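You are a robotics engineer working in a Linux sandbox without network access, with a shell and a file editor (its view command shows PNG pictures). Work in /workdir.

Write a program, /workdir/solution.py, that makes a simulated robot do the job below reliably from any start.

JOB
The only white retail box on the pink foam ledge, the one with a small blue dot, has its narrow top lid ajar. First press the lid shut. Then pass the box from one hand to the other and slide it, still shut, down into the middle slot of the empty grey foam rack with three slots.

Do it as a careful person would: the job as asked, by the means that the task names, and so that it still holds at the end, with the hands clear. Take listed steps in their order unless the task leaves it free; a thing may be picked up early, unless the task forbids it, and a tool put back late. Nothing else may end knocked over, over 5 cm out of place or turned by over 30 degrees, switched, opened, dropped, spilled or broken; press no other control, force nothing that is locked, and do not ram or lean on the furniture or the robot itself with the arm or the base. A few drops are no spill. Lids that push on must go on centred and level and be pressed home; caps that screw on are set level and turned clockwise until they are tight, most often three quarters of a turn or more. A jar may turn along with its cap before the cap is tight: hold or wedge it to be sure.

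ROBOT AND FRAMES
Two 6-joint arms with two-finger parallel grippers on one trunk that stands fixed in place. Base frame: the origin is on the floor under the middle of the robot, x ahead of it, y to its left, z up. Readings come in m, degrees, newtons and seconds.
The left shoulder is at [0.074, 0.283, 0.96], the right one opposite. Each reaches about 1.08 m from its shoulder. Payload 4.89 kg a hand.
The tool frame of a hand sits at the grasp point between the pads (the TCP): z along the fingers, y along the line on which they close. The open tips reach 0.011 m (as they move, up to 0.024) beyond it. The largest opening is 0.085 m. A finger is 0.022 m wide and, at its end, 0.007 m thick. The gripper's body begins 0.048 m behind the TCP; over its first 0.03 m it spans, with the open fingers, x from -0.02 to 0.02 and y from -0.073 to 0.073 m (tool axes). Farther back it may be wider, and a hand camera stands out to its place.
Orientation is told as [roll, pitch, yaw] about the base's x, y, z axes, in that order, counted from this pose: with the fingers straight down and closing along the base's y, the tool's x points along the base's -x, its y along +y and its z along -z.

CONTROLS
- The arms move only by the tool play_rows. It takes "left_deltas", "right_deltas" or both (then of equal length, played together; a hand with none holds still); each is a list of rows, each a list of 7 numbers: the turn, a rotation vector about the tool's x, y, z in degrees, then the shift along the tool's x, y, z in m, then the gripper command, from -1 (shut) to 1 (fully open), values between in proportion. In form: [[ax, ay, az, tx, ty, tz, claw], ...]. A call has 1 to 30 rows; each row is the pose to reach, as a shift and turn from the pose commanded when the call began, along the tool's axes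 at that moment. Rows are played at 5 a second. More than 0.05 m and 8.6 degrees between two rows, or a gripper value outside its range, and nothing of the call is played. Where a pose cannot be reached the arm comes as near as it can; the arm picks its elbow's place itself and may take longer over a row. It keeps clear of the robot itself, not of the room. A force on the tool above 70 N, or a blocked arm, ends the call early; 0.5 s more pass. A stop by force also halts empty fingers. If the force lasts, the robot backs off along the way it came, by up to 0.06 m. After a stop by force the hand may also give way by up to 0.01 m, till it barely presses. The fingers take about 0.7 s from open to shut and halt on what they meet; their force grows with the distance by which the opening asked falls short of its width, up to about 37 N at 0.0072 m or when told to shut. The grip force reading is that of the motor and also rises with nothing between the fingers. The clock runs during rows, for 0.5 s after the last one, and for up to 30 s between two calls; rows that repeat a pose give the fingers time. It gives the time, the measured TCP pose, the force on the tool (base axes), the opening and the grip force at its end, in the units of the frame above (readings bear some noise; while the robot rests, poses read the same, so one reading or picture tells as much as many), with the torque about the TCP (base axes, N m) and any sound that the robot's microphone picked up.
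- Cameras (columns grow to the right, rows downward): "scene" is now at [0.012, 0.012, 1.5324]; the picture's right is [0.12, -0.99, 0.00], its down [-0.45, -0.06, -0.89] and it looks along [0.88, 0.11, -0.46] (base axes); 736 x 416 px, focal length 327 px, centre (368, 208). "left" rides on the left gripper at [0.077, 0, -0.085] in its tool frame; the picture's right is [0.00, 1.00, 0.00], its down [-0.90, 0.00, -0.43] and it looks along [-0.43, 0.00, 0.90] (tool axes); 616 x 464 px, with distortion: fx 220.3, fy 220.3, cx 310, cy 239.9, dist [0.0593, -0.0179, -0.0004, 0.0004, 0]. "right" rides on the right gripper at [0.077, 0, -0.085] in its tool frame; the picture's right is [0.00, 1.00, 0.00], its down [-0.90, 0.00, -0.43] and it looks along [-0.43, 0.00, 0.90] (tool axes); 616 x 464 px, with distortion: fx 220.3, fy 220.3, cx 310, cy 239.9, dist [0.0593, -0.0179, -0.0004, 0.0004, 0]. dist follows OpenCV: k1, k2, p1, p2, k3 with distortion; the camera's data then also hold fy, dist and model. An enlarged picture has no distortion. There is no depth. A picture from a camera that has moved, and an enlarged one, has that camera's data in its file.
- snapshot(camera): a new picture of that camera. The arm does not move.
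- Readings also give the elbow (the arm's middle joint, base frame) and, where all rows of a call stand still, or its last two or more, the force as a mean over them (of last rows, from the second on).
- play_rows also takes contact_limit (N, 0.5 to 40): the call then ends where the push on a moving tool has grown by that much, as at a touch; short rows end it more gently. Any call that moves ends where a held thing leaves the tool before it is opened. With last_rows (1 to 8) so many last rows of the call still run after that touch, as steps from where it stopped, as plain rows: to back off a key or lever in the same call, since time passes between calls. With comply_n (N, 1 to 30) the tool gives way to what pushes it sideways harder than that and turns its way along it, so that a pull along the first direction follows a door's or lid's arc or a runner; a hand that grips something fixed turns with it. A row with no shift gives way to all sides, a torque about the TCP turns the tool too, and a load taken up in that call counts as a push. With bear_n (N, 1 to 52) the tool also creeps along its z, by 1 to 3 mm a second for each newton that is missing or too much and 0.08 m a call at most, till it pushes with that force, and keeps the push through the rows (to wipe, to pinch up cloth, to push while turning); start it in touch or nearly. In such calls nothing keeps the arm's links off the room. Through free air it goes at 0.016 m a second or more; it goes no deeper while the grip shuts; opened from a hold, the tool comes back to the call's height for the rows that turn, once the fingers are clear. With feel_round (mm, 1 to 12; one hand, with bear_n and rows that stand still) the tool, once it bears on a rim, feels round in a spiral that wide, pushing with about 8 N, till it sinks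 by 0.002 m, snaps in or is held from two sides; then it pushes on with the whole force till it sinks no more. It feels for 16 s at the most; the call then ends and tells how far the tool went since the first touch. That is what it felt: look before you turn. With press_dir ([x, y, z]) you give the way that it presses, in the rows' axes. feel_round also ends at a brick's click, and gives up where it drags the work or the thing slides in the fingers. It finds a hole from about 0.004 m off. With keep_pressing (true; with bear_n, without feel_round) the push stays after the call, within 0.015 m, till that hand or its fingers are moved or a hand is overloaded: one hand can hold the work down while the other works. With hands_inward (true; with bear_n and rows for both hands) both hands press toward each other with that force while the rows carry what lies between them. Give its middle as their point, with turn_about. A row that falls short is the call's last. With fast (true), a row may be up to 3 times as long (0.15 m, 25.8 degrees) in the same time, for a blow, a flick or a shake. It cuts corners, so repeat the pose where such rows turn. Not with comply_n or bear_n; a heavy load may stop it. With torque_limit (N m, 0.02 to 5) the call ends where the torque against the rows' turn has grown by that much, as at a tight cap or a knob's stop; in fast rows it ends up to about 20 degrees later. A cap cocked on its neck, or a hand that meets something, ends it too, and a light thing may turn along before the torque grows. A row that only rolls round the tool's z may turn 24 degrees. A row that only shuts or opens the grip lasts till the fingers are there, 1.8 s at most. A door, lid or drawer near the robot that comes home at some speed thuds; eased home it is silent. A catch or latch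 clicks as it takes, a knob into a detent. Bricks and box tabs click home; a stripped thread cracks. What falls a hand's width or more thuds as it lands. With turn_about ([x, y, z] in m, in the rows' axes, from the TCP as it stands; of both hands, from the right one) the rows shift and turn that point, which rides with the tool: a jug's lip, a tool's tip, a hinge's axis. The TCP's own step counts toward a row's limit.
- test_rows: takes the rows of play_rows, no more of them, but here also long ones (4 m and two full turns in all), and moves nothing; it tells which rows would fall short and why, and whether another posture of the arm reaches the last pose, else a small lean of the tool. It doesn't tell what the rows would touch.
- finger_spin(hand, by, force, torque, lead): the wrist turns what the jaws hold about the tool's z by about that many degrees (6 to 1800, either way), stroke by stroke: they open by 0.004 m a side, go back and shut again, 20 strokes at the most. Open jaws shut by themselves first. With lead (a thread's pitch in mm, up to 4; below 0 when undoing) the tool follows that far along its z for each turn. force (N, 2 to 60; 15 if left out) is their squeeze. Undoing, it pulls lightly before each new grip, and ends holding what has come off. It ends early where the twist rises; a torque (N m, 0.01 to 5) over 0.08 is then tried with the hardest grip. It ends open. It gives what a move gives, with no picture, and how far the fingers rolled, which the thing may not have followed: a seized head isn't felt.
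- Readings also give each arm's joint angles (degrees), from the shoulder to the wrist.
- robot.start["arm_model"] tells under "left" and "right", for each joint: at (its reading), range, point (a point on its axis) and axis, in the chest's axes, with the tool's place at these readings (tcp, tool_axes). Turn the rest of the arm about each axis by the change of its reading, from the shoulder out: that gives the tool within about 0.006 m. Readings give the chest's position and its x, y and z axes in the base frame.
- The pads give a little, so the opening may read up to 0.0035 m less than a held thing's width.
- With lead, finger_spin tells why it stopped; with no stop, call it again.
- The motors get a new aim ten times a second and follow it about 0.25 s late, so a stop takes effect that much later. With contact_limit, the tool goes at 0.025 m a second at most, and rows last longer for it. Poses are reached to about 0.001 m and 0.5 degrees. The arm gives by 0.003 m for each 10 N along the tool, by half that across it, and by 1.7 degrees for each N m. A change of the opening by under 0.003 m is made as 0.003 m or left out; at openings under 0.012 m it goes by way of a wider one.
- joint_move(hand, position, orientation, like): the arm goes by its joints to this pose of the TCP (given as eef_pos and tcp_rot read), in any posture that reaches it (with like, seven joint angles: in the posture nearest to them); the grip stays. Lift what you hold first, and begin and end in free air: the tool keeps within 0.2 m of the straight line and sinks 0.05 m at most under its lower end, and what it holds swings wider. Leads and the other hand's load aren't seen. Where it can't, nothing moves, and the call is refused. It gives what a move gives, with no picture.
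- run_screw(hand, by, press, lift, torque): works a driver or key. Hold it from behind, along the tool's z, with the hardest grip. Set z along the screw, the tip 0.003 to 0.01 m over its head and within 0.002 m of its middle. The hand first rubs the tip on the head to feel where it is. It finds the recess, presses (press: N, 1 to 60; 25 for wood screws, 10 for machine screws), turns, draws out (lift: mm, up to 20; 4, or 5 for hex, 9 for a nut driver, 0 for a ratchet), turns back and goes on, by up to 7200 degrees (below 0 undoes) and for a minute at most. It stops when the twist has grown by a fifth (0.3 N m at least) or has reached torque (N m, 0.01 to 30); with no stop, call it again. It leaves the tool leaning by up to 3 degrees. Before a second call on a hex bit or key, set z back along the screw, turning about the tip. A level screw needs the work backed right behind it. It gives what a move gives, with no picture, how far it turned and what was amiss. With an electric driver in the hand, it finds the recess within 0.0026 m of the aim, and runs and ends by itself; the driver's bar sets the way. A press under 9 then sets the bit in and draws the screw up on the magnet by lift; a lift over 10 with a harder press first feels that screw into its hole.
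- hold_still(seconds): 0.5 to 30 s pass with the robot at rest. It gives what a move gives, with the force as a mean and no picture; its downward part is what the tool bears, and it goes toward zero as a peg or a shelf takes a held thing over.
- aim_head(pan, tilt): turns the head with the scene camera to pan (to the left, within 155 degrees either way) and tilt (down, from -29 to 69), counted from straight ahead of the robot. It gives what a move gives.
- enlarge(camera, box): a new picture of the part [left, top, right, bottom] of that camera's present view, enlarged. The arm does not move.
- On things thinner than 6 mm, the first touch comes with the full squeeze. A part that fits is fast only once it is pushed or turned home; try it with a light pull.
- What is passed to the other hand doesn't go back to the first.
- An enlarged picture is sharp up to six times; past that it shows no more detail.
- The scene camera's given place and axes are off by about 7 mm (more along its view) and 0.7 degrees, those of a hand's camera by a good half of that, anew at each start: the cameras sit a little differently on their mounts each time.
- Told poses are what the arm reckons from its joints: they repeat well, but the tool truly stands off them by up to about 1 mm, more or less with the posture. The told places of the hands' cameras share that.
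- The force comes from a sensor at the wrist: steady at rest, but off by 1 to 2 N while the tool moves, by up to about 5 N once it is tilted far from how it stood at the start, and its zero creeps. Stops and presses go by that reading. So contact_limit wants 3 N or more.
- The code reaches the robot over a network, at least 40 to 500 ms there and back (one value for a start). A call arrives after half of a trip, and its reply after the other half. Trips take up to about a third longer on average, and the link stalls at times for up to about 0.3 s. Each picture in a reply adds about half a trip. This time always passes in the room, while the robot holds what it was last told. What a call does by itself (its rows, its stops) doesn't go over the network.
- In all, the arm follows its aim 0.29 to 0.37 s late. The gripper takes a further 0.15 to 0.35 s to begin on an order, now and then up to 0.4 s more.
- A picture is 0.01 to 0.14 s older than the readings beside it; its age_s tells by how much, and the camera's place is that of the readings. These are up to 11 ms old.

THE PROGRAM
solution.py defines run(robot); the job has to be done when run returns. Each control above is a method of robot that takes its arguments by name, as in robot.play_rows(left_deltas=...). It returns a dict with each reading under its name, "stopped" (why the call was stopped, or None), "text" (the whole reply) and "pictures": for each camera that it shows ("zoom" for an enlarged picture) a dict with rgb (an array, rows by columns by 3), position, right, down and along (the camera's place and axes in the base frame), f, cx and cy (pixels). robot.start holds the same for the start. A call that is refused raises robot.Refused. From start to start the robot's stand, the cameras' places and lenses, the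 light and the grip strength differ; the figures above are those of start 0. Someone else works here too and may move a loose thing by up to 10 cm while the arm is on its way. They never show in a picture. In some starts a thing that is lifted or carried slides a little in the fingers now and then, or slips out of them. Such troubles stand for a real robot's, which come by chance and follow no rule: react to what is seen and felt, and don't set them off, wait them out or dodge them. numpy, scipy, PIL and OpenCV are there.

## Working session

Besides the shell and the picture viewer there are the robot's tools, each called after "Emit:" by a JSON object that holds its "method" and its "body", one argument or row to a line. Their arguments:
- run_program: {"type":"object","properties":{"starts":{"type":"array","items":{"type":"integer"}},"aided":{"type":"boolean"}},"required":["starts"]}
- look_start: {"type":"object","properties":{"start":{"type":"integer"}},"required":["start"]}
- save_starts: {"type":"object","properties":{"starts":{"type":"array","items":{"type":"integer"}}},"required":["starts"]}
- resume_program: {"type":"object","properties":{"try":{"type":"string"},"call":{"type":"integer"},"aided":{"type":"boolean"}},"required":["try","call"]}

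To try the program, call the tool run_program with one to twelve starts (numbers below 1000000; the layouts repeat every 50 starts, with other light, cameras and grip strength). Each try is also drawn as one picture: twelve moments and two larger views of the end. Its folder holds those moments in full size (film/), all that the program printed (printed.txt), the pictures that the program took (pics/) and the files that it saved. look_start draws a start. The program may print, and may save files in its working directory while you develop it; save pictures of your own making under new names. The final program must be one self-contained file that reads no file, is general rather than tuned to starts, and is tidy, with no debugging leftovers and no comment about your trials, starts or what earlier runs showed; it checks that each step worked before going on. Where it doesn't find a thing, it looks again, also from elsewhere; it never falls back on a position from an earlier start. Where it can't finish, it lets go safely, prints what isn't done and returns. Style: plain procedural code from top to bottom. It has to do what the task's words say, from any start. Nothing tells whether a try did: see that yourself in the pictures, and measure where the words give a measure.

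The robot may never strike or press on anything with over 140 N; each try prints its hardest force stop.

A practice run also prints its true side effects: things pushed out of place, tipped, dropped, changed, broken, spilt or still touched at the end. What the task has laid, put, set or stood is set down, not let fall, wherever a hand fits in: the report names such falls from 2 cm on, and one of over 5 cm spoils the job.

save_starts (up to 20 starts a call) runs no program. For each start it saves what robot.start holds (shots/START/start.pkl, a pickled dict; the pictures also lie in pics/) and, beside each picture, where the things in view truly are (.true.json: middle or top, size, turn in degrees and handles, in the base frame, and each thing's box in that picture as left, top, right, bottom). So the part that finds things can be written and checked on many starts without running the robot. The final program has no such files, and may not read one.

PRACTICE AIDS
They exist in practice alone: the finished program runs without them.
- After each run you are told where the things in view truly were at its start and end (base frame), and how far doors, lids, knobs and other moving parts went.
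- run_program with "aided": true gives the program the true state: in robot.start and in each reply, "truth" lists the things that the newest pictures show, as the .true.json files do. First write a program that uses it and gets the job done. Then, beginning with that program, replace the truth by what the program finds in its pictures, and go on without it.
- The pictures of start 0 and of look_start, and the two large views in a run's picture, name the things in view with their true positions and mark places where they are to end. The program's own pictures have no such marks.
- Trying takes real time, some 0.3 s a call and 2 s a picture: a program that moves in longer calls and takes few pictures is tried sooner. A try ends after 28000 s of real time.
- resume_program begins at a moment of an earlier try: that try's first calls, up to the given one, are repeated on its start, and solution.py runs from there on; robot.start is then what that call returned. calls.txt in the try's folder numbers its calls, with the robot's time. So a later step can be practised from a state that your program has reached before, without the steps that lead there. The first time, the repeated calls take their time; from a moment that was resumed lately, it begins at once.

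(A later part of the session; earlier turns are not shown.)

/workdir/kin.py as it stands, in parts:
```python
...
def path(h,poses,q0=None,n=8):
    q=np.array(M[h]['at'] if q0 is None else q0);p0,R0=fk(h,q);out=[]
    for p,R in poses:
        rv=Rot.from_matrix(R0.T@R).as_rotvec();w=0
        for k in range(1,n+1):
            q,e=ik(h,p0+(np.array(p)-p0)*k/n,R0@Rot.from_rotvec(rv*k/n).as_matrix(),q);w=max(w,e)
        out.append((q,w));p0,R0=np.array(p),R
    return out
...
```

Emit:
{"method": "run_program", "body": {
  "starts": [100,101,102,103,104,105,106,107,108,109,110,111]
}}

```text
start 100: the program ran to its end; ended at 288 s after 255 calls; force stops 0; side effects: none; picture: runs/021_start100/film.png
truly, at the start (base frame, m): blue-dot retail box lid middle [0.907, 0.158, 0.88], turned to 23.3 degrees (shut 0.0, open 110.0); blue-dot retail box middle [0.906, 0.158, 0.812], turned -72.0 degrees; middle rack slot top [0.915, -0.1, 0.762], turned -90.0 degrees; blue-dot retail box tuck tab middle [0.896, 0.155, 0.878], turned to 103.0 degrees (shut 90.0, open 22.0); mobile phone middle [0.906, 0.358, 0.754], turned -89.0 degrees; grey tape ball middle [0.878, -0.289, 0.755], turned -90.0 degrees
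truly, at the end (base frame, m): blue-dot retail box lid middle [0.926, -0.1, 0.887], turned to -0.0 degrees (shut 0.0, open 110.0); blue-dot retail box middle [0.92, -0.1, 0.824], turned -90.0 degrees; middle rack slot top [0.915, -0.1, 0.762], turned -90.0 degrees
truly, parts that move: blue-dot retail box lid turns from 0 (shut) to 110 (open) degrees: 23.3 at the start, -0 to 23.3 on the way, -0 at the end; blue-dot retail box tuck tab turns from 90 (shut) to 22 (open) degrees: 103 at the start, 87.9 to 103 on the way, 88 at the end; first green pallet slides from 0 (shut) to 343 (open) mm: -0 at the start, -0 to -0 on the way, -0 at the end; pink-dot retail box left dust flap turns from 0 (shut) to 90 (open) degrees: 80 at the start, 80 to 80 on the way, 80 at the end; pink-dot retail box tuck tab turns from 90 (shut) to 22 (open) degrees: 16 at the start, 16 to 16 on the way, 16 at the end; blue-dot retail box right dust flap turns from 0 (shut) to 90 (open) degrees: 13.4 at the start, 0.8 to 13.4 on the way, 0.9 at the end; second green pallet slides from 0 (shut) to 343 (open) mm: 0 at the start, 0 to 0 on the way, 0 at the end; pink-dot retail box lid turns from 0 (shut) to 110 (open) degrees: 84.4 at the start, 84.4 to 84.4 on the way, 84.4 at the end
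Done: the box was shut and passed on, and sits in the middle slot.

start 101: the program ran to its end; ended at 255 s after 246 calls; force stops 0; side effects: none; picture: runs/021_start101/film.png
truly, at the start (base frame, m): blue-dot retail box lid middle [0.857, 0.208, 0.88], turned to 23.3 degrees (shut 0.0, open 110.0); blue-dot retail box middle [0.856, 0.208, 0.812], turned -72.0 degrees; middle rack slot top [0.865, -0.05, 0.762], turned -90.0 degrees; mobile phone middle [0.856, 0.408, 0.754], turned -89.0 degrees; blue-dot retail box tuck tab middle [0.846, 0.205, 0.878], turned to 103.0 degrees (shut 90.0, open 22.0); foam box rack middle [0.866, -0.05, 0.775], turned -90.0 degrees; grey tape ball middle [0.828, -0.239, 0.755], turned -90.0 degrees
truly, at the end (base frame, m): blue-dot retail box lid middle [0.876, -0.05, 0.887], turned to -0.0 degrees (shut 0.0, open 110.0); blue-dot retail box middle [0.87, -0.05, 0.824], turned -90.0 degrees; middle rack slot top [0.865, -0.05, 0.762], turned -90.0 degrees; yellow film scrap middle [0.797, -0.457, 0.767], turned -90.0 degrees; yellow film scrap middle [0.802, -0.375, 0.765], turned -90.0 degrees
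truly, parts that move: blue-dot retail box lid turns from 0 (shut) to 110 (open) degrees: 23.3 at the start, -0 to 23.3 on the way, -0 at the end; blue-dot retail box tuck tab turns from 90 (shut) to 22 (open) degrees: 103 at the start, 87.9 to 103 on the way, 88 at the end; blue-dot retail box left dust flap turns from 0 (shut) to 90 (open) degrees: 13.4 at the start, 0.9 to 13.4 on the way, 0.9 at the end; first green pallet slides from 0 (shut) to 343 (open) mm: -0 at the start, -0 to -0 on the way, -0 at the end; blue-dot retail box right dust flap turns from 0 (shut) to 90 (open) degrees: 13.4 at the start, 0.8 to 13.4 on the way, 0.9 at the end; pink-dot retail box left dust flap turns from 0 (shut) to 90 (open) degrees: 80 at the start, 80 to 80 on the way, 80 at the end; second green pallet slides from 0 (shut) to 343 (open) mm: 0 at the start, 0 to 0 on the way, 0 at the end; pink-dot retail box tuck tab turns from 90 (shut) to 22 (open) degrees: 16 at the start, 16 to 16 on the way, 16 at the end
Done: the box was shut and passed on, and sits in the middle slot.

start 102: the program ran to its end; ended at 250 s after 282 calls; force stops 0; side effects: none; picture: runs/021_start102/film.png
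truly, at the start (base frame, m): blue-dot retail box lid middle [0.807, 0.158, 0.88], turned to 23.3 degrees (shut 0.0, open 110.0); blue-dot retail box middle [0.806, 0.158, 0.812], turned -72.0 degrees; middle rack slot top [0.815, -0.1, 0.762], turned -90.0 degrees; grey tape ball middle [0.778, -0.289, 0.755], turned -90.0 degrees; blue-dot retail box tuck tab middle [0.796, 0.155, 0.878], turned to 103.0 degrees (shut 90.0, open 22.0); foam box rack middle [0.816, -0.1, 0.775], turned -90.0 degrees; yellow film scrap middle [0.752, -0.425, 0.765], turned -90.0 degrees; blue-dot retail box right dust flap middle [0.828, 0.089, 0.876], turned to 13.4 degrees (shut 0.0, open 90.0); mobile phone middle [0.806, 0.358, 0.754], turned -89.0 degrees; yellow film scrap middle [0.747, -0.507, 0.767], turned -90.0 degrees
truly, at the end (base frame, m): blue-dot retail box lid middle [0.826, -0.101, 0.887], turned to -0.0 degrees (shut 0.0, open 110.0); blue-dot retail box middle [0.82, -0.101, 0.824], turned -90.0 degrees; middle rack slot top [0.815, -0.1, 0.762], turned -90.0 degrees; yellow film scrap middle [0.752, -0.425, 0.765], turned -90.0 degrees; yellow film scrap middle [0.747, -0.507, 0.767], turned -90.0 degrees; grey tape ball middle [0.778, -0.289, 0.755], turned -90.0 degrees
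truly, parts that move: blue-dot retail box lid turns from 0 (shut) to 110 (open) degrees: 23.3 at the start, -0 to 23.3 on the way, -0 at the end; blue-dot retail box tuck tab turns from 90 (shut) to 22 (open) degrees: 103 at the start, 87.9 to 103 on the way, 88.1 at the end; blue-dot retail box right dust flap turns from 0 (shut) to 90 (open) degrees: 13.4 at the start, 0.8 to 13.4 on the way, 0.9 at the end; blue-dot retail box left dust flap turns from 0 (shut) to 90 (open) degrees: 13.4 at the start, 0.9 to 13.4 on the way, 0.9 at the end; first green pallet slides from 0 (shut) to 343 (open) mm: -0 at the start, -0 to -0 on the way, -0 at the end; pink-dot retail box left dust flap turns from 0 (shut) to 90 (open) degrees: 80 at the start, 80 to 80 on the way, 80 at the end; second green pallet slides from 0 (shut) to 343 (open) mm: 0 at the start, 0 to 0 on the way, 0 at the end; pink-dot retail box tuck tab turns from 90 (shut) to 22 (open) degrees: 16 at the start, 16 to 16 on the way, 16 at the end
Done: the box was shut and passed on, and sits in the middle slot.

start 103: the program ran to its end; ended at 256 s after 254 calls; force stops 0; side effects: none; picture: runs/021_start103/film.png
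truly, at the start (base frame, m): blue-dot retail box lid middle [0.857, 0.159, 0.88], turned to 23.3 degrees (shut 0.0, open 110.0); blue-dot retail box middle [0.856, 0.158, 0.812], turned -72.0 degrees; middle rack slot top [0.865, -0.1, 0.762], turned -90.0 degrees; blue-dot retail box left dust flap middle [0.833, 0.228, 0.876], turned to 13.4 degrees (shut 0.0, open 90.0); blue-dot retail box tuck tab middle [0.846, 0.155, 0.878], turned to 103.0 degrees (shut 90.0, open 22.0); mobile phone middle [0.856, 0.358, 0.754], turned -89.0 degrees
truly, at the end (base frame, m): blue-dot retail box lid middle [0.876, -0.1, 0.887], turned to -0.0 degrees (shut 0.0, open 110.0); blue-dot retail box middle [0.871, -0.1, 0.824], turned -90.0 degrees; middle rack slot top [0.865, -0.1, 0.762], turned -90.0 degrees; yellow film scrap middle [0.802, -0.425, 0.765], turned -90.0 degrees; yellow film scrap middle [0.797, -0.507, 0.767], turned -90.0 degrees
truly, parts that move: blue-dot retail box lid turns from 0 (shut) to 110 (open) degrees: 23.3 at the start, -0 to 23.3 on the way, -0 at the end; blue-dot retail box left dust flap turns from 0 (shut) to 90 (open) degrees: 13.4 at the start, 0.9 to 13.4 on the way, 0.9 at the end; blue-dot retail box tuck tab turns from 90 (shut) to 22 (open) degrees: 103 at the start, 87.9 to 103 on the way, 88 at the end; first green pallet slides from 0 (shut) to 343 (open) mm: -0 at the start, -0 to -0 on the way, -0 at the end; pink-dot retail box left dust flap turns from 0 (shut) to 90 (open) degrees: 80 at the start, 80 to 80 on the way, 80 at the end; blue-dot retail box right dust flap turns from 0 (shut) to 90 (open) degrees: 13.4 at the start, 0.8 to 13.4 on the way, 0.9 at the end; second green pallet slides from 0 (shut) to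 343 (open) mm: 0 at the start, 0 to 0 on the way, 0 at the end; pink-dot retail box tuck tab turns from 90 (shut) to 22 (open) degrees: 16 at the start, 16 to 16 on the way, 16 at the end
Done: the box was shut and passed on, and sits in the middle slot.

start 104: the program ran to its end; ended at 268 s after 259 calls; force stops 0; side effects: none; picture: runs/021_start104/film.png
truly, at the start (base frame, m): blue-dot retail box lid middle [0.907, 0.158, 0.88], turned to 23.3 degrees (shut 0.0, open 110.0); blue-dot retail box middle [0.906, 0.158, 0.812], turned -72.0 degrees; middle rack slot top [0.915, -0.1, 0.762], turned -90.0 degrees; blue-dot retail box tuck tab middle [0.896, 0.155, 0.878], turned to 103.0 degrees (shut 90.0, open 22.0); mobile phone middle [0.906, 0.358, 0.754], turned -89.0 degrees; foam box rack middle [0.916, -0.1, 0.775], turned -90.0 degrees; grey tape ball middle [0.878, -0.289, 0.755], turned -90.0 degrees
truly, at the end (base frame, m): blue-dot retail box lid middle [0.926, -0.101, 0.887], turned to -0.0 degrees (shut 0.0, open 110.0); blue-dot retail box middle [0.92, -0.101, 0.824], turned -90.0 degrees; middle rack slot top [0.915, -0.1, 0.762], turned -90.0 degrees
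truly, parts that move: blue-dot retail box lid turns from 0 (shut) to 110 (open) degrees: 23.3 at the start, -0 to 23.3 on the way, -0 at the end; blue-dot retail box tuck tab turns from 90 (shut) to 22 (open) degrees: 103 at the start, 87.9 to 103 on the way, 88 at the end; first green pallet slides from 0 (shut) to 343 (open) mm: -0 at the start, -0 to -0 on the way, -0 at the end; pink-dot retail box left dust flap turns from 0 (shut) to 90 (open) degrees: 80 at the start, 80 to 80 on the way, 80 at the end; blue-dot retail box right dust flap turns from 0 (shut) to 90 (open) degrees: 13.4 at the start, 0.8 to 13.4 on the way, 0.9 at the end; second green pallet slides from 0 (shut) to 343 (open) mm: 0 at the start, 0 to 0 on the way, 0 at the end; pink-dot retail box tuck tab turns from 90 (shut) to 22 (open) degrees: 16 at the start, 16 to 16 on the way, 16 at the end; pink-dot retail box lid turns from 0 (shut) to 110 (open) degrees: 84.4 at the start, 84.4 to 84.4 on the way, 84.4 at the end
Done: the box was shut and passed on, and sits in the middle slot.

start 105: the program ran to its end; ended at 303 s after 252 calls; force stops 0; side effects: none; picture: runs/021_start105/film.png
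truly, at the start (base frame, m): blue-dot retail box lid middle [0.857, 0.208, 0.88], turned to 23.3 degrees (shut 0.0, open 110.0); blue-dot retail box middle [0.856, 0.208, 0.812], turned -72.0 degrees; middle rack slot top [0.865, -0.05, 0.762], turned -90.0 degrees; grey tape ball middle [0.828, -0.239, 0.755], turned -90.0 degrees; yellow film scrap middle [0.802, -0.375, 0.765], turned -90.0 degrees; foam box rack middle [0.866, -0.05, 0.775], turned -90.0 degrees; blue-dot retail box tuck tab middle [0.846, 0.205, 0.878], turned to 103.0 degrees (shut 90.0, open 22.0)
truly, at the end (base frame, m): blue-dot retail box lid middle [0.876, -0.05, 0.887], turned to -0.0 degrees (shut 0.0, open 110.0); blue-dot retail box middle [0.87, -0.05, 0.824], turned -90.0 degrees; middle rack slot top [0.865, -0.05, 0.762], turned -90.0 degrees; yellow film scrap middle [0.797, -0.457, 0.767], turned -90.0 degrees; yellow film scrap middle [0.802, -0.375, 0.765], turned -90.0 degrees
truly, parts that move: blue-dot retail box lid turns from 0 (shut) to 110 (open) degrees: 23.3 at the start, -0 to 23.3 on the way, -0 at the end; blue-dot retail box tuck tab turns from 90 (shut) to 22 (open) degrees: 103 at the start, 87.9 to 103 on the way, 88 at the end; blue-dot retail box left dust flap turns from 0 (shut) to 90 (open) degrees: 13.4 at the start, 0.9 to 13.4 on the way, 0.9 at the end; first green pallet slides from 0 (shut) to 343 (open) mm: -0 at the start, -0 to -0 on the way, -0 at the end; pink-dot retail box left dust flap turns from 0 (shut) to 90 (open) degrees: 80 at the start, 80 to 80 on the way, 80 at the end; pink-dot retail box tuck tab turns from 90 (shut) to 22 (open) degrees: 16 at the start, 16 to 16 on the way, 16 at the end; blue-dot retail box right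 dust flap turns from 0 (shut) to 90 (open) degrees: 13.4 at the start, 0.8 to 13.4 on the way, 0.9 at the end; second green pallet slides from 0 (shut) to 343 (open) mm: 0 at the start, 0 to 0 on the way, 0 at the end
Done: the box was shut and passed on, and sits in the middle slot.

start 106: the program ran to its end; ended at 316 s after 270 calls; force stops 0; side effects: none; picture: runs/021_start106/film.png
truly, at the start (base frame, m): blue-dot retail box lid middle [0.807, 0.158, 0.88], turned to 23.3 degrees (shut 0.0, open 110.0); blue-dot retail box middle [0.806, 0.158, 0.812], turned -72.0 degrees; middle rack slot top [0.815, -0.1, 0.762], turned -90.0 degrees; blue-dot retail box left dust flap middle [0.783, 0.227, 0.876], turned to 13.4 degrees (shut 0.0, open 90.0); blue-dot retail box tuck tab middle [0.796, 0.155, 0.878], turned to 103.0 degrees (shut 90.0, open 22.0); mobile phone middle [0.806, 0.358, 0.754], turned -89.0 degrees; grey tape ball middle [0.778, -0.289, 0.755], turned -90.0 degrees; foam box rack middle [0.816, -0.1, 0.775], turned -90.0 degrees; yellow film scrap middle [0.752, -0.425, 0.765], turned -90.0 degrees
truly, at the end (base frame, m): blue-dot retail box lid middle [0.826, -0.1, 0.887], turned to -0.0 degrees (shut 0.0, open 110.0); blue-dot retail box middle [0.82, -0.1, 0.824], turned -90.0 degrees; middle rack slot top [0.815, -0.1, 0.762], turned -90.0 degrees; yellow film scrap middle [0.752, -0.425, 0.765], turned -90.0 degrees; yellow film scrap middle [0.747, -0.507, 0.767], turned -90.0 degrees; grey tape ball middle [0.778, -0.289, 0.755], turned -90.0 degrees
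truly, parts that move: blue-dot retail box lid turns from 0 (shut) to 110 (open) degrees: 23.3 at the start, -0 to 23.3 on the way, -0 at the end; blue-dot retail box left dust flap turns from 0 (shut) to 90 (open) degrees: 13.4 at the start, 0.9 to 13.4 on the way, 0.9 at the end; blue-dot retail box tuck tab turns from 90 (shut) to 22 (open) degrees: 103 at the start, 87.9 to 103 on the way, 88.1 at the end; first green pallet slides from 0 (shut) to 343 (open) mm: -0 at the start, -0 to -0 on the way, -0 at the end; pink-dot retail box left dust flap turns from 0 (shut) to 90 (open) degrees: 80 at the start, 80 to 80 on the way, 80 at the end; blue-dot retail box right dust flap turns from 0 (shut) to 90 (open) degrees: 13.4 at the start, 0.8 to 13.4 on the way, 0.9 at the end; second green pallet slides from 0 (shut) to 343 (open) mm: 0 at the start, 0 to 0 on the way, 0 at the end; pink-dot retail box tuck tab turns from 90 (shut) to 22 (open) degrees: 16 at the start, 16 to 16 on the way, 16 at the end
Done: the box was shut and passed on, and sits in the middle slot.

start 107: the program ran to its end; ended at 278 s after 262 calls; force stops 0; side effects: none; picture: runs/021_start107/film.png
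truly, at the start (base frame, m): blue-dot retail box lid middle [0.857, 0.158, 0.88], turned to 23.3 degrees (shut 0.0, open 110.0); blue-dot retail box middle [0.856, 0.158, 0.812], turned -72.0 degrees; middle rack slot top [0.865, -0.1, 0.762], turned -90.0 degrees; blue-dot retail box left dust flap middle [0.833, 0.227, 0.876], turned to 13.4 degrees (shut 0.0, open 90.0); blue-dot retail box tuck tab middle [0.846, 0.155, 0.878], turned to 103.0 degrees (shut 90.0, open 22.0); mobile phone middle [0.856, 0.358, 0.754], turned -89.0 degrees; blue-dot retail box right dust flap middle [0.878, 0.089, 0.876], turned to 13.4 degrees (shut 0.0, open 90.0); grey tape ball middle [0.828, -0.289, 0.755], turned -90.0 degrees; foam box rack middle [0.866, -0.1, 0.775], turned -90.0 degrees; yellow film scrap middle [0.802, -0.425, 0.765], turned -90.0 degrees
truly, at the end (base frame, m): blue-dot retail box lid middle [0.876, -0.1, 0.887], turned to -0.0 degrees (shut 0.0, open 110.0); blue-dot retail box middle [0.871, -0.1, 0.824], turned -90.0 degrees; middle rack slot top [0.865, -0.1, 0.762], turned -90.0 degrees; yellow film scrap middle [0.802, -0.425, 0.765], turned -90.0 degrees; yellow film scrap middle [0.797, -0.507, 0.767], turned -90.0 degrees
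truly, parts that move: blue-dot retail box lid turns from 0 (shut) to 110 (open) degrees: 23.3 at the start, -0 to 23.3 on the way, -0 at the end; blue-dot retail box left dust flap turns from 0 (shut) to 90 (open) degrees: 13.4 at the start, 0.9 to 13.4 on the way, 0.9 at the end; blue-dot retail box tuck tab turns from 90 (shut) to 22 (open) degrees: 103 at the start, 87.9 to 103 on the way, 88.1 at the end; blue-dot retail box right dust flap turns from 0 (shut) to 90 (open) degrees: 13.4 at the start, 0.8 to 13.4 on the way, 0.9 at the end; first green pallet slides from 0 (shut) to 343 (open) mm: -0 at the start, -0 to -0 on the way, -0 at the end; pink-dot retail box left dust flap turns from 0 (shut) to 90 (open) degrees: 80 at the start, 80 to 80 on the way, 80 at the end; second green pallet slides from 0 (shut) to 343 (open) mm: 0 at the start, 0 to 0 on the way, 0 at the end; pink-dot retail box tuck tab turns from 90 (shut) to 22 (open) degrees: 16 at the start, 16 to 16 on the way, 16 at the end
Done: the box was shut and passed on, and sits in the middle slot.

start 108: the program ran to its end; ended at 304 s after 259 calls; force stops 0; side effects: none; picture: runs/021_start108/film.png
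truly, at the start (base frame, m): blue-dot retail box lid middle [0.907, 0.158, 0.88], turned to 23.3 degrees (shut 0.0, open 110.0); blue-dot retail box middle [0.906, 0.158, 0.812], turned -72.0 degrees; middle rack slot top [0.915, -0.1, 0.762], turned -90.0 degrees; blue-dot retail box tuck tab middle [0.896, 0.155, 0.878], turned to 103.0 degrees (shut 90.0, open 22.0)
truly, at the end (base frame, m): blue-dot retail box lid middle [0.926, -0.1, 0.887], turned to -0.0 degrees (shut 0.0, open 110.0); blue-dot retail box middle [0.92, -0.1, 0.824], turned -90.0 degrees; middle rack slot top [0.915, -0.1, 0.762], turned -90.0 degrees
truly, parts that move: blue-dot retail box lid turns from 0 (shut) to 110 (open) degrees: 23.3 at the start, -0 to 23.3 on the way, -0 at the end; blue-dot retail box tuck tab turns from 90 (shut) to 22 (open) degrees: 103 at the start, 87.9 to 103 on the way, 88 at the end; first green pallet slides from 0 (shut) to 343 (open) mm: -0 at the start, -0 to -0 on the way, -0 at the end; pink-dot retail box left dust flap turns from 0 (shut) to 90 (open) degrees: 80 at the start, 80 to 80 on the way, 80 at the end; pink-dot retail box tuck tab turns from 90 (shut) to 22 (open) degrees: 16 at the start, 16 to 16 on the way, 16 at the end; blue-dot retail box right dust flap turns from 0 (shut) to 90 (open) degrees: 13.4 at the start, 0.8 to 13.4 on the way, 0.9 at the end; second green pallet slides from 0 (shut) to 343 (open) mm: 0 at the start, 0 to 0 on the way, 0 at the end; pink-dot retail box lid turns from 0 (shut) to 110 (open) degrees: 84.4 at the start, 84.4 to 84.4 on the way, 84.4 at the end
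Done: the box was shut and passed on, and sits in the middle slot.

start 109: the program ran to its end; ended at 297 s after 242 calls; force stops 0; side effects: none; picture: runs/021_start109/film.png
truly, at the start (base frame, m): blue-dot retail box lid middle [0.857, 0.209, 0.88], turned to 23.3 degrees (shut 0.0, open 110.0); blue-dot retail box middle [0.856, 0.208, 0.812], turned -72.0 degrees; middle rack slot top [0.865, -0.05, 0.762], turned -90.0 degrees; blue-dot retail box left dust flap middle [0.833, 0.278, 0.876], turned to 13.4 degrees (shut 0.0, open 90.0); blue-dot retail box tuck tab middle [0.846, 0.205, 0.878], turned to 103.0 degrees (shut 90.0, open 22.0); mobile phone middle [0.856, 0.408, 0.754], turned -89.0 degrees
truly, at the end (base frame, m): blue-dot retail box lid middle [0.877, -0.05, 0.887], turned to -0.0 degrees (shut 0.0, open 110.0); blue-dot retail box middle [0.871, -0.05, 0.824], turned -90.0 degrees; middle rack slot top [0.865, -0.05, 0.762], turned -90.0 degrees; yellow film scrap middle [0.797, -0.457, 0.767], turned -90.0 degrees; yellow film scrap middle [0.802, -0.375, 0.765], turned -90.0 degrees
truly, parts that move: blue-dot retail box lid turns from 0 (shut) to 110 (open) degrees: 23.3 at the start, -0 to 23.3 on the way, -0 at the end; blue-dot retail box left dust flap turns from 0 (shut) to 90 (open) degrees: 13.4 at the start, 0.9 to 13.4 on the way, 0.9 at the end; blue-dot retail box tuck tab turns from 90 (shut) to 22 (open) degrees: 103 at the start, 87.9 to 103 on the way, 88 at the end; first green pallet slides from 0 (shut) to 343 (open) mm: -0 at the start, -0 to -0 on the way, -0 at the end; blue-dot retail box right dust flap turns from 0 (shut) to 90 (open) degrees: 13.4 at the start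, 0.8 to 13.4 on the way, 0.9 at the end; pink-dot retail box left dust flap turns from 0 (shut) to 90 (open) degrees: 80 at the start, 80 to 80 on the way, 80 at the end; second green pallet slides from 0 (shut) to 343 (open) mm: 0 at the start, 0 to 0 on the way, 0 at the end; pink-dot retail box tuck tab turns from 90 (shut) to 22 (open) degrees: 16 at the start, 16 to 16 on the way, 16 at the end
Done: the box was shut and passed on, and sits in the middle slot.

start 110: the program ran to its end; ended at 298 s after 258 calls; force stops 0; side effects: none; picture: runs/021_start110/film.png
truly, at the start (base frame, m): blue-dot retail box lid middle [0.807, 0.158, 0.88], turned to 23.3 degrees (shut 0.0, open 110.0); blue-dot retail box middle [0.806, 0.158, 0.812], turned -72.0 degrees; middle rack slot top [0.815, -0.1, 0.762], turned -90.0 degrees; blue-dot retail box tuck tab middle [0.796, 0.155, 0.878], turned to 103.0 degrees (shut 90.0, open 22.0); foam box rack middle [0.816, -0.1, 0.775], turned -90.0 degrees; mobile phone middle [0.806, 0.358, 0.754], turned -89.0 degrees; grey tape ball middle [0.778, -0.289, 0.755], turned -90.0 degrees; yellow film scrap middle [0.752, -0.425, 0.765], turned -90.0 degrees
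truly, at the end (base frame, m): blue-dot retail box lid middle [0.825, -0.099, 0.888], turned to -0.0 degrees (shut 0.0, open 110.0); blue-dot retail box middle [0.819, -0.099, 0.824], turned -90.0 degrees; middle rack slot top [0.815, -0.1, 0.762], turned -90.0 degrees; yellow film scrap middle [0.752, -0.425, 0.765], turned -90.0 degrees; yellow film scrap middle [0.747, -0.507, 0.767], turned -90.0 degrees; grey tape ball middle [0.778, -0.289, 0.755], turned -90.0 degrees
truly, parts that move: blue-dot retail box lid turns from 0 (shut) to 110 (open) degrees: 23.3 at the start, -0 to 23.3 on the way, -0 at the end; blue-dot retail box tuck tab turns from 90 (shut) to 22 (open) degrees: 103 at the start, 87.9 to 103 on the way, 88.1 at the end; blue-dot retail box left dust flap turns from 0 (shut) to 90 (open) degrees: 13.4 at the start, 0.9 to 13.4 on the way, 0.9 at the end; first green pallet slides from 0 (shut) to 343 (open) mm: -0 at the start, -0 to -0 on the way, -0 at the end; pink-dot retail box left dust flap turns from 0 (shut) to 90 (open) degrees: 80 at the start, 80 to 80 on the way, 80 at the end; blue-dot retail box right dust flap turns from 0 (shut) to 90 (open) degrees: 13.4 at the start, 0.8 to 13.4 on the way, 0.9 at the end; pink-dot retail box tuck tab turns from 90 (shut) to 22 (open) degrees: 16 at the start, 16 to 16 on the way, 16 at the end; second green pallet slides from 0 (shut) to 343 (open) mm: 0 at the start, 0 to 0 on the way, 0 at the end
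Done: the box was shut and passed on, and sits in the middle slot.

start 111: the program ran to its end; ended at 270 s after 258 calls; force stops 0; side effects: none; picture: runs/021_start111/film.png
truly, at the start (base frame, m): blue-dot retail box lid middle [0.857, 0.158, 0.88], turned to 23.3 degrees (shut 0.0, open 110.0); blue-dot retail box middle [0.856, 0.158, 0.812], turned -72.0 degrees; middle rack slot top [0.865, -0.1, 0.762], turned -90.0 degrees; grey tape ball middle [0.828, -0.289, 0.755], turned -90.0 degrees; foam box rack middle [0.866, -0.1, 0.775], turned -90.0 degrees; yellow film scrap middle [0.802, -0.425, 0.765], turned -90.0 degrees; blue-dot retail box tuck tab middle [0.846, 0.155, 0.878], turned to 103.0 degrees (shut 90.0, open 22.0); yellow film scrap middle [0.797, -0.507, 0.767], turned -90.0 degrees; blue-dot retail box right dust flap middle [0.878, 0.089, 0.876], turned to 13.4 degrees (shut 0.0, open 90.0); mobile phone middle [0.856, 0.358, 0.754], turned -89.0 degrees
truly, at the end (base frame, m): blue-dot retail box lid middle [0.876, -0.101, 0.887], turned to -0.0 degrees (shut 0.0, open 110.0); blue-dot retail box middle [0.87, -0.101, 0.824], turned -90.0 degrees; middle rack slot top [0.865, -0.1, 0.762], turned -90.0 degrees; yellow film scrap middle [0.802, -0.425, 0.765], turned -90.0 degrees; yellow film scrap middle [0.797, -0.507, 0.767], turned -90.0 degrees
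truly, parts that move: blue-dot retail box lid turns from 0 (shut) to 110 (open) degrees: 23.3 at the start, -0 to 23.3 on the way, -0 at the end; blue-dot retail box tuck tab turns from 90 (shut) to 22 (open) degrees: 103 at the start, 87.9 to 103 on the way, 88 at the end; blue-dot retail box right dust flap turns from 0 (shut) to 90 (open) degrees: 13.4 at the start, 0.8 to 13.4 on the way, 0.9 at the end; blue-dot retail box left dust flap turns from 0 (shut) to 90 (open) degrees: 13.4 at the start, 0.9 to 13.4 on the way, 0.9 at the end; first green pallet slides from 0 (shut) to 343 (open) mm: -0 at the start, -0 to -0 on the way, -0 at the end; pink-dot retail box left dust flap turns from 0 (shut) to 90 (open) degrees: 80 at the start, 80 to 80 on the way, 80 at the end; pink-dot retail box tuck tab turns from 90 (shut) to 22 (open) degrees: 16 at the start, 16 to 16 on the way, 16 at the end; second green pallet slides from 0 (shut) to 343 (open) mm: 0 at the start, 0 to 0 on the way, 0 at the end
Done: the box was shut and passed on, and sits in the middle slot.
```

View /workdir/runs/021_start102/film.png

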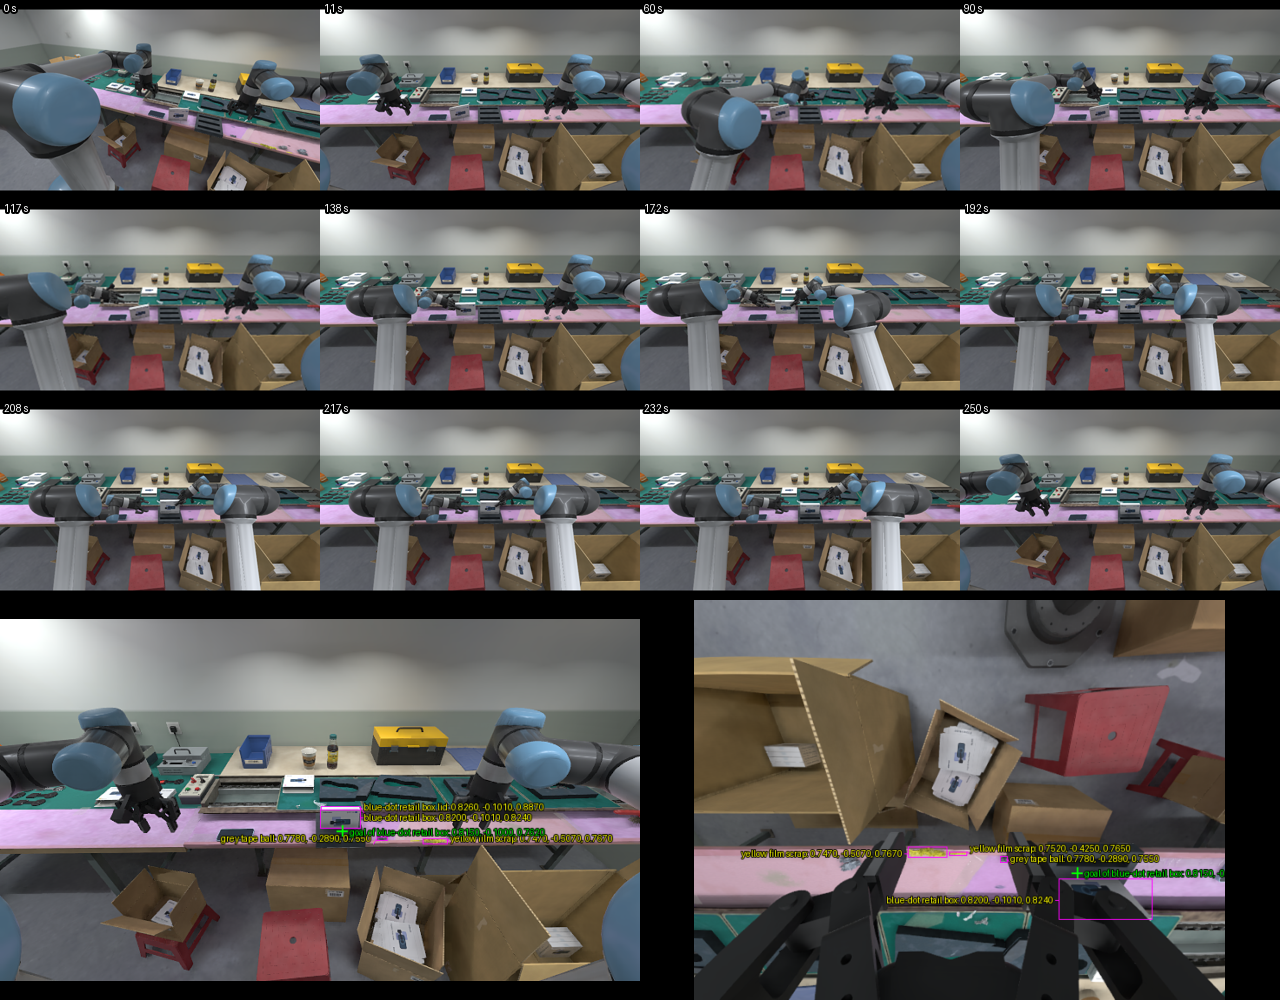

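View /workdir/runs/021_start108/film.png

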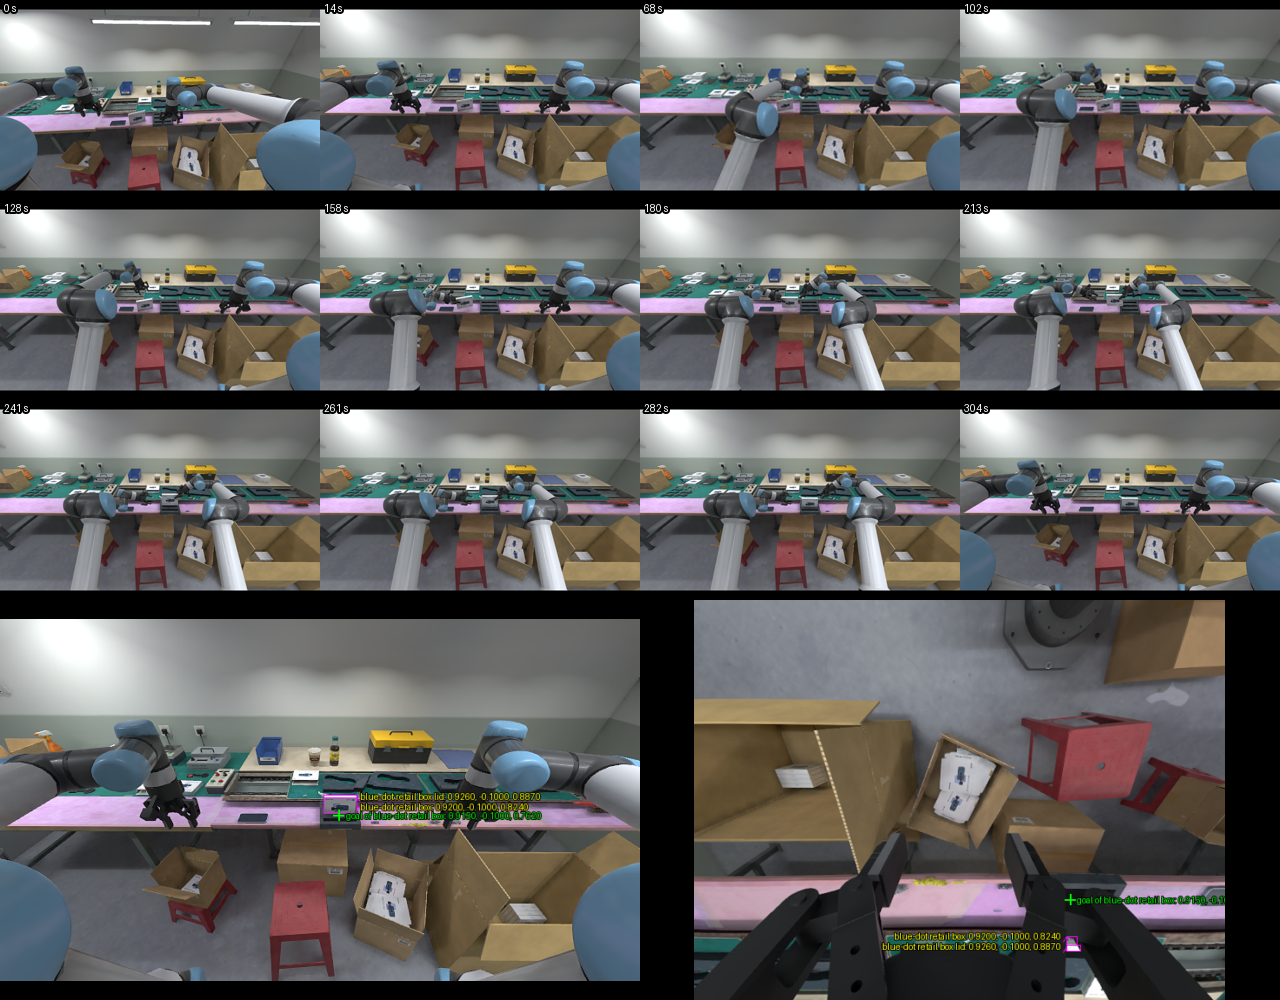

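```bash
cd /workdir && ls runs/021_start102 runs/021_start102/film && ls runs/021_start102/pics | tail -12 && cat runs/021_start1*/printed.txt | sort | uniq -c
```

```text
runs/021_start102:
calls.txt
film
film.png
pics
printed.txt
solution.py

runs/021_start102/film:
00_0s.png
01_11s.png
02_60s.png
03_90s.png
04_117s.png
05_138s.png
06_172s.png
07_192s.png
08_208s.png
09_217s.png
10_232s.png
11_250s.png
286_scene.json
286_scene.png
287_zoom.json
287_zoom.png
288_right.json
288_right.png
289_zoom.json
289_zoom.png
290_left.json
290_left.png
291_zoom.json
291_zoom.png
     12 Done: the box was shut and passed on, and sits in the middle slot.
```

```bash
cd /workdir && cat > endsheet.py <<'E'
import sys,glob,os
from PIL import Image, ImageDraw
runs=sorted(glob.glob(sys.argv[1]))
W,H=330,230
sheet=Image.new('RGB',(W*6,H*((len(runs)+1)//2)))
for i,r in enumerate(runs):
    z=sorted(glob.glob(r+'/pics/*_zoom.png'),key=lambda p:int(os.path.basename(p).split('_')[0]))[-3:]
    for j,p in enumerate(z):
        im=Image.open(p).convert('RGB'); im.thumbnail((W,H))
        ImageDraw.Draw(im).text((3,3),r.split('_')[-1],fill=(255,255,0))
        sheet.paste(im,((i%2*3+j)*W,i//2*H))
sheet.save('/tmp/ends.png')
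E
python endsheet.py 'runs/021_start*'
```

```text
(no output)
```

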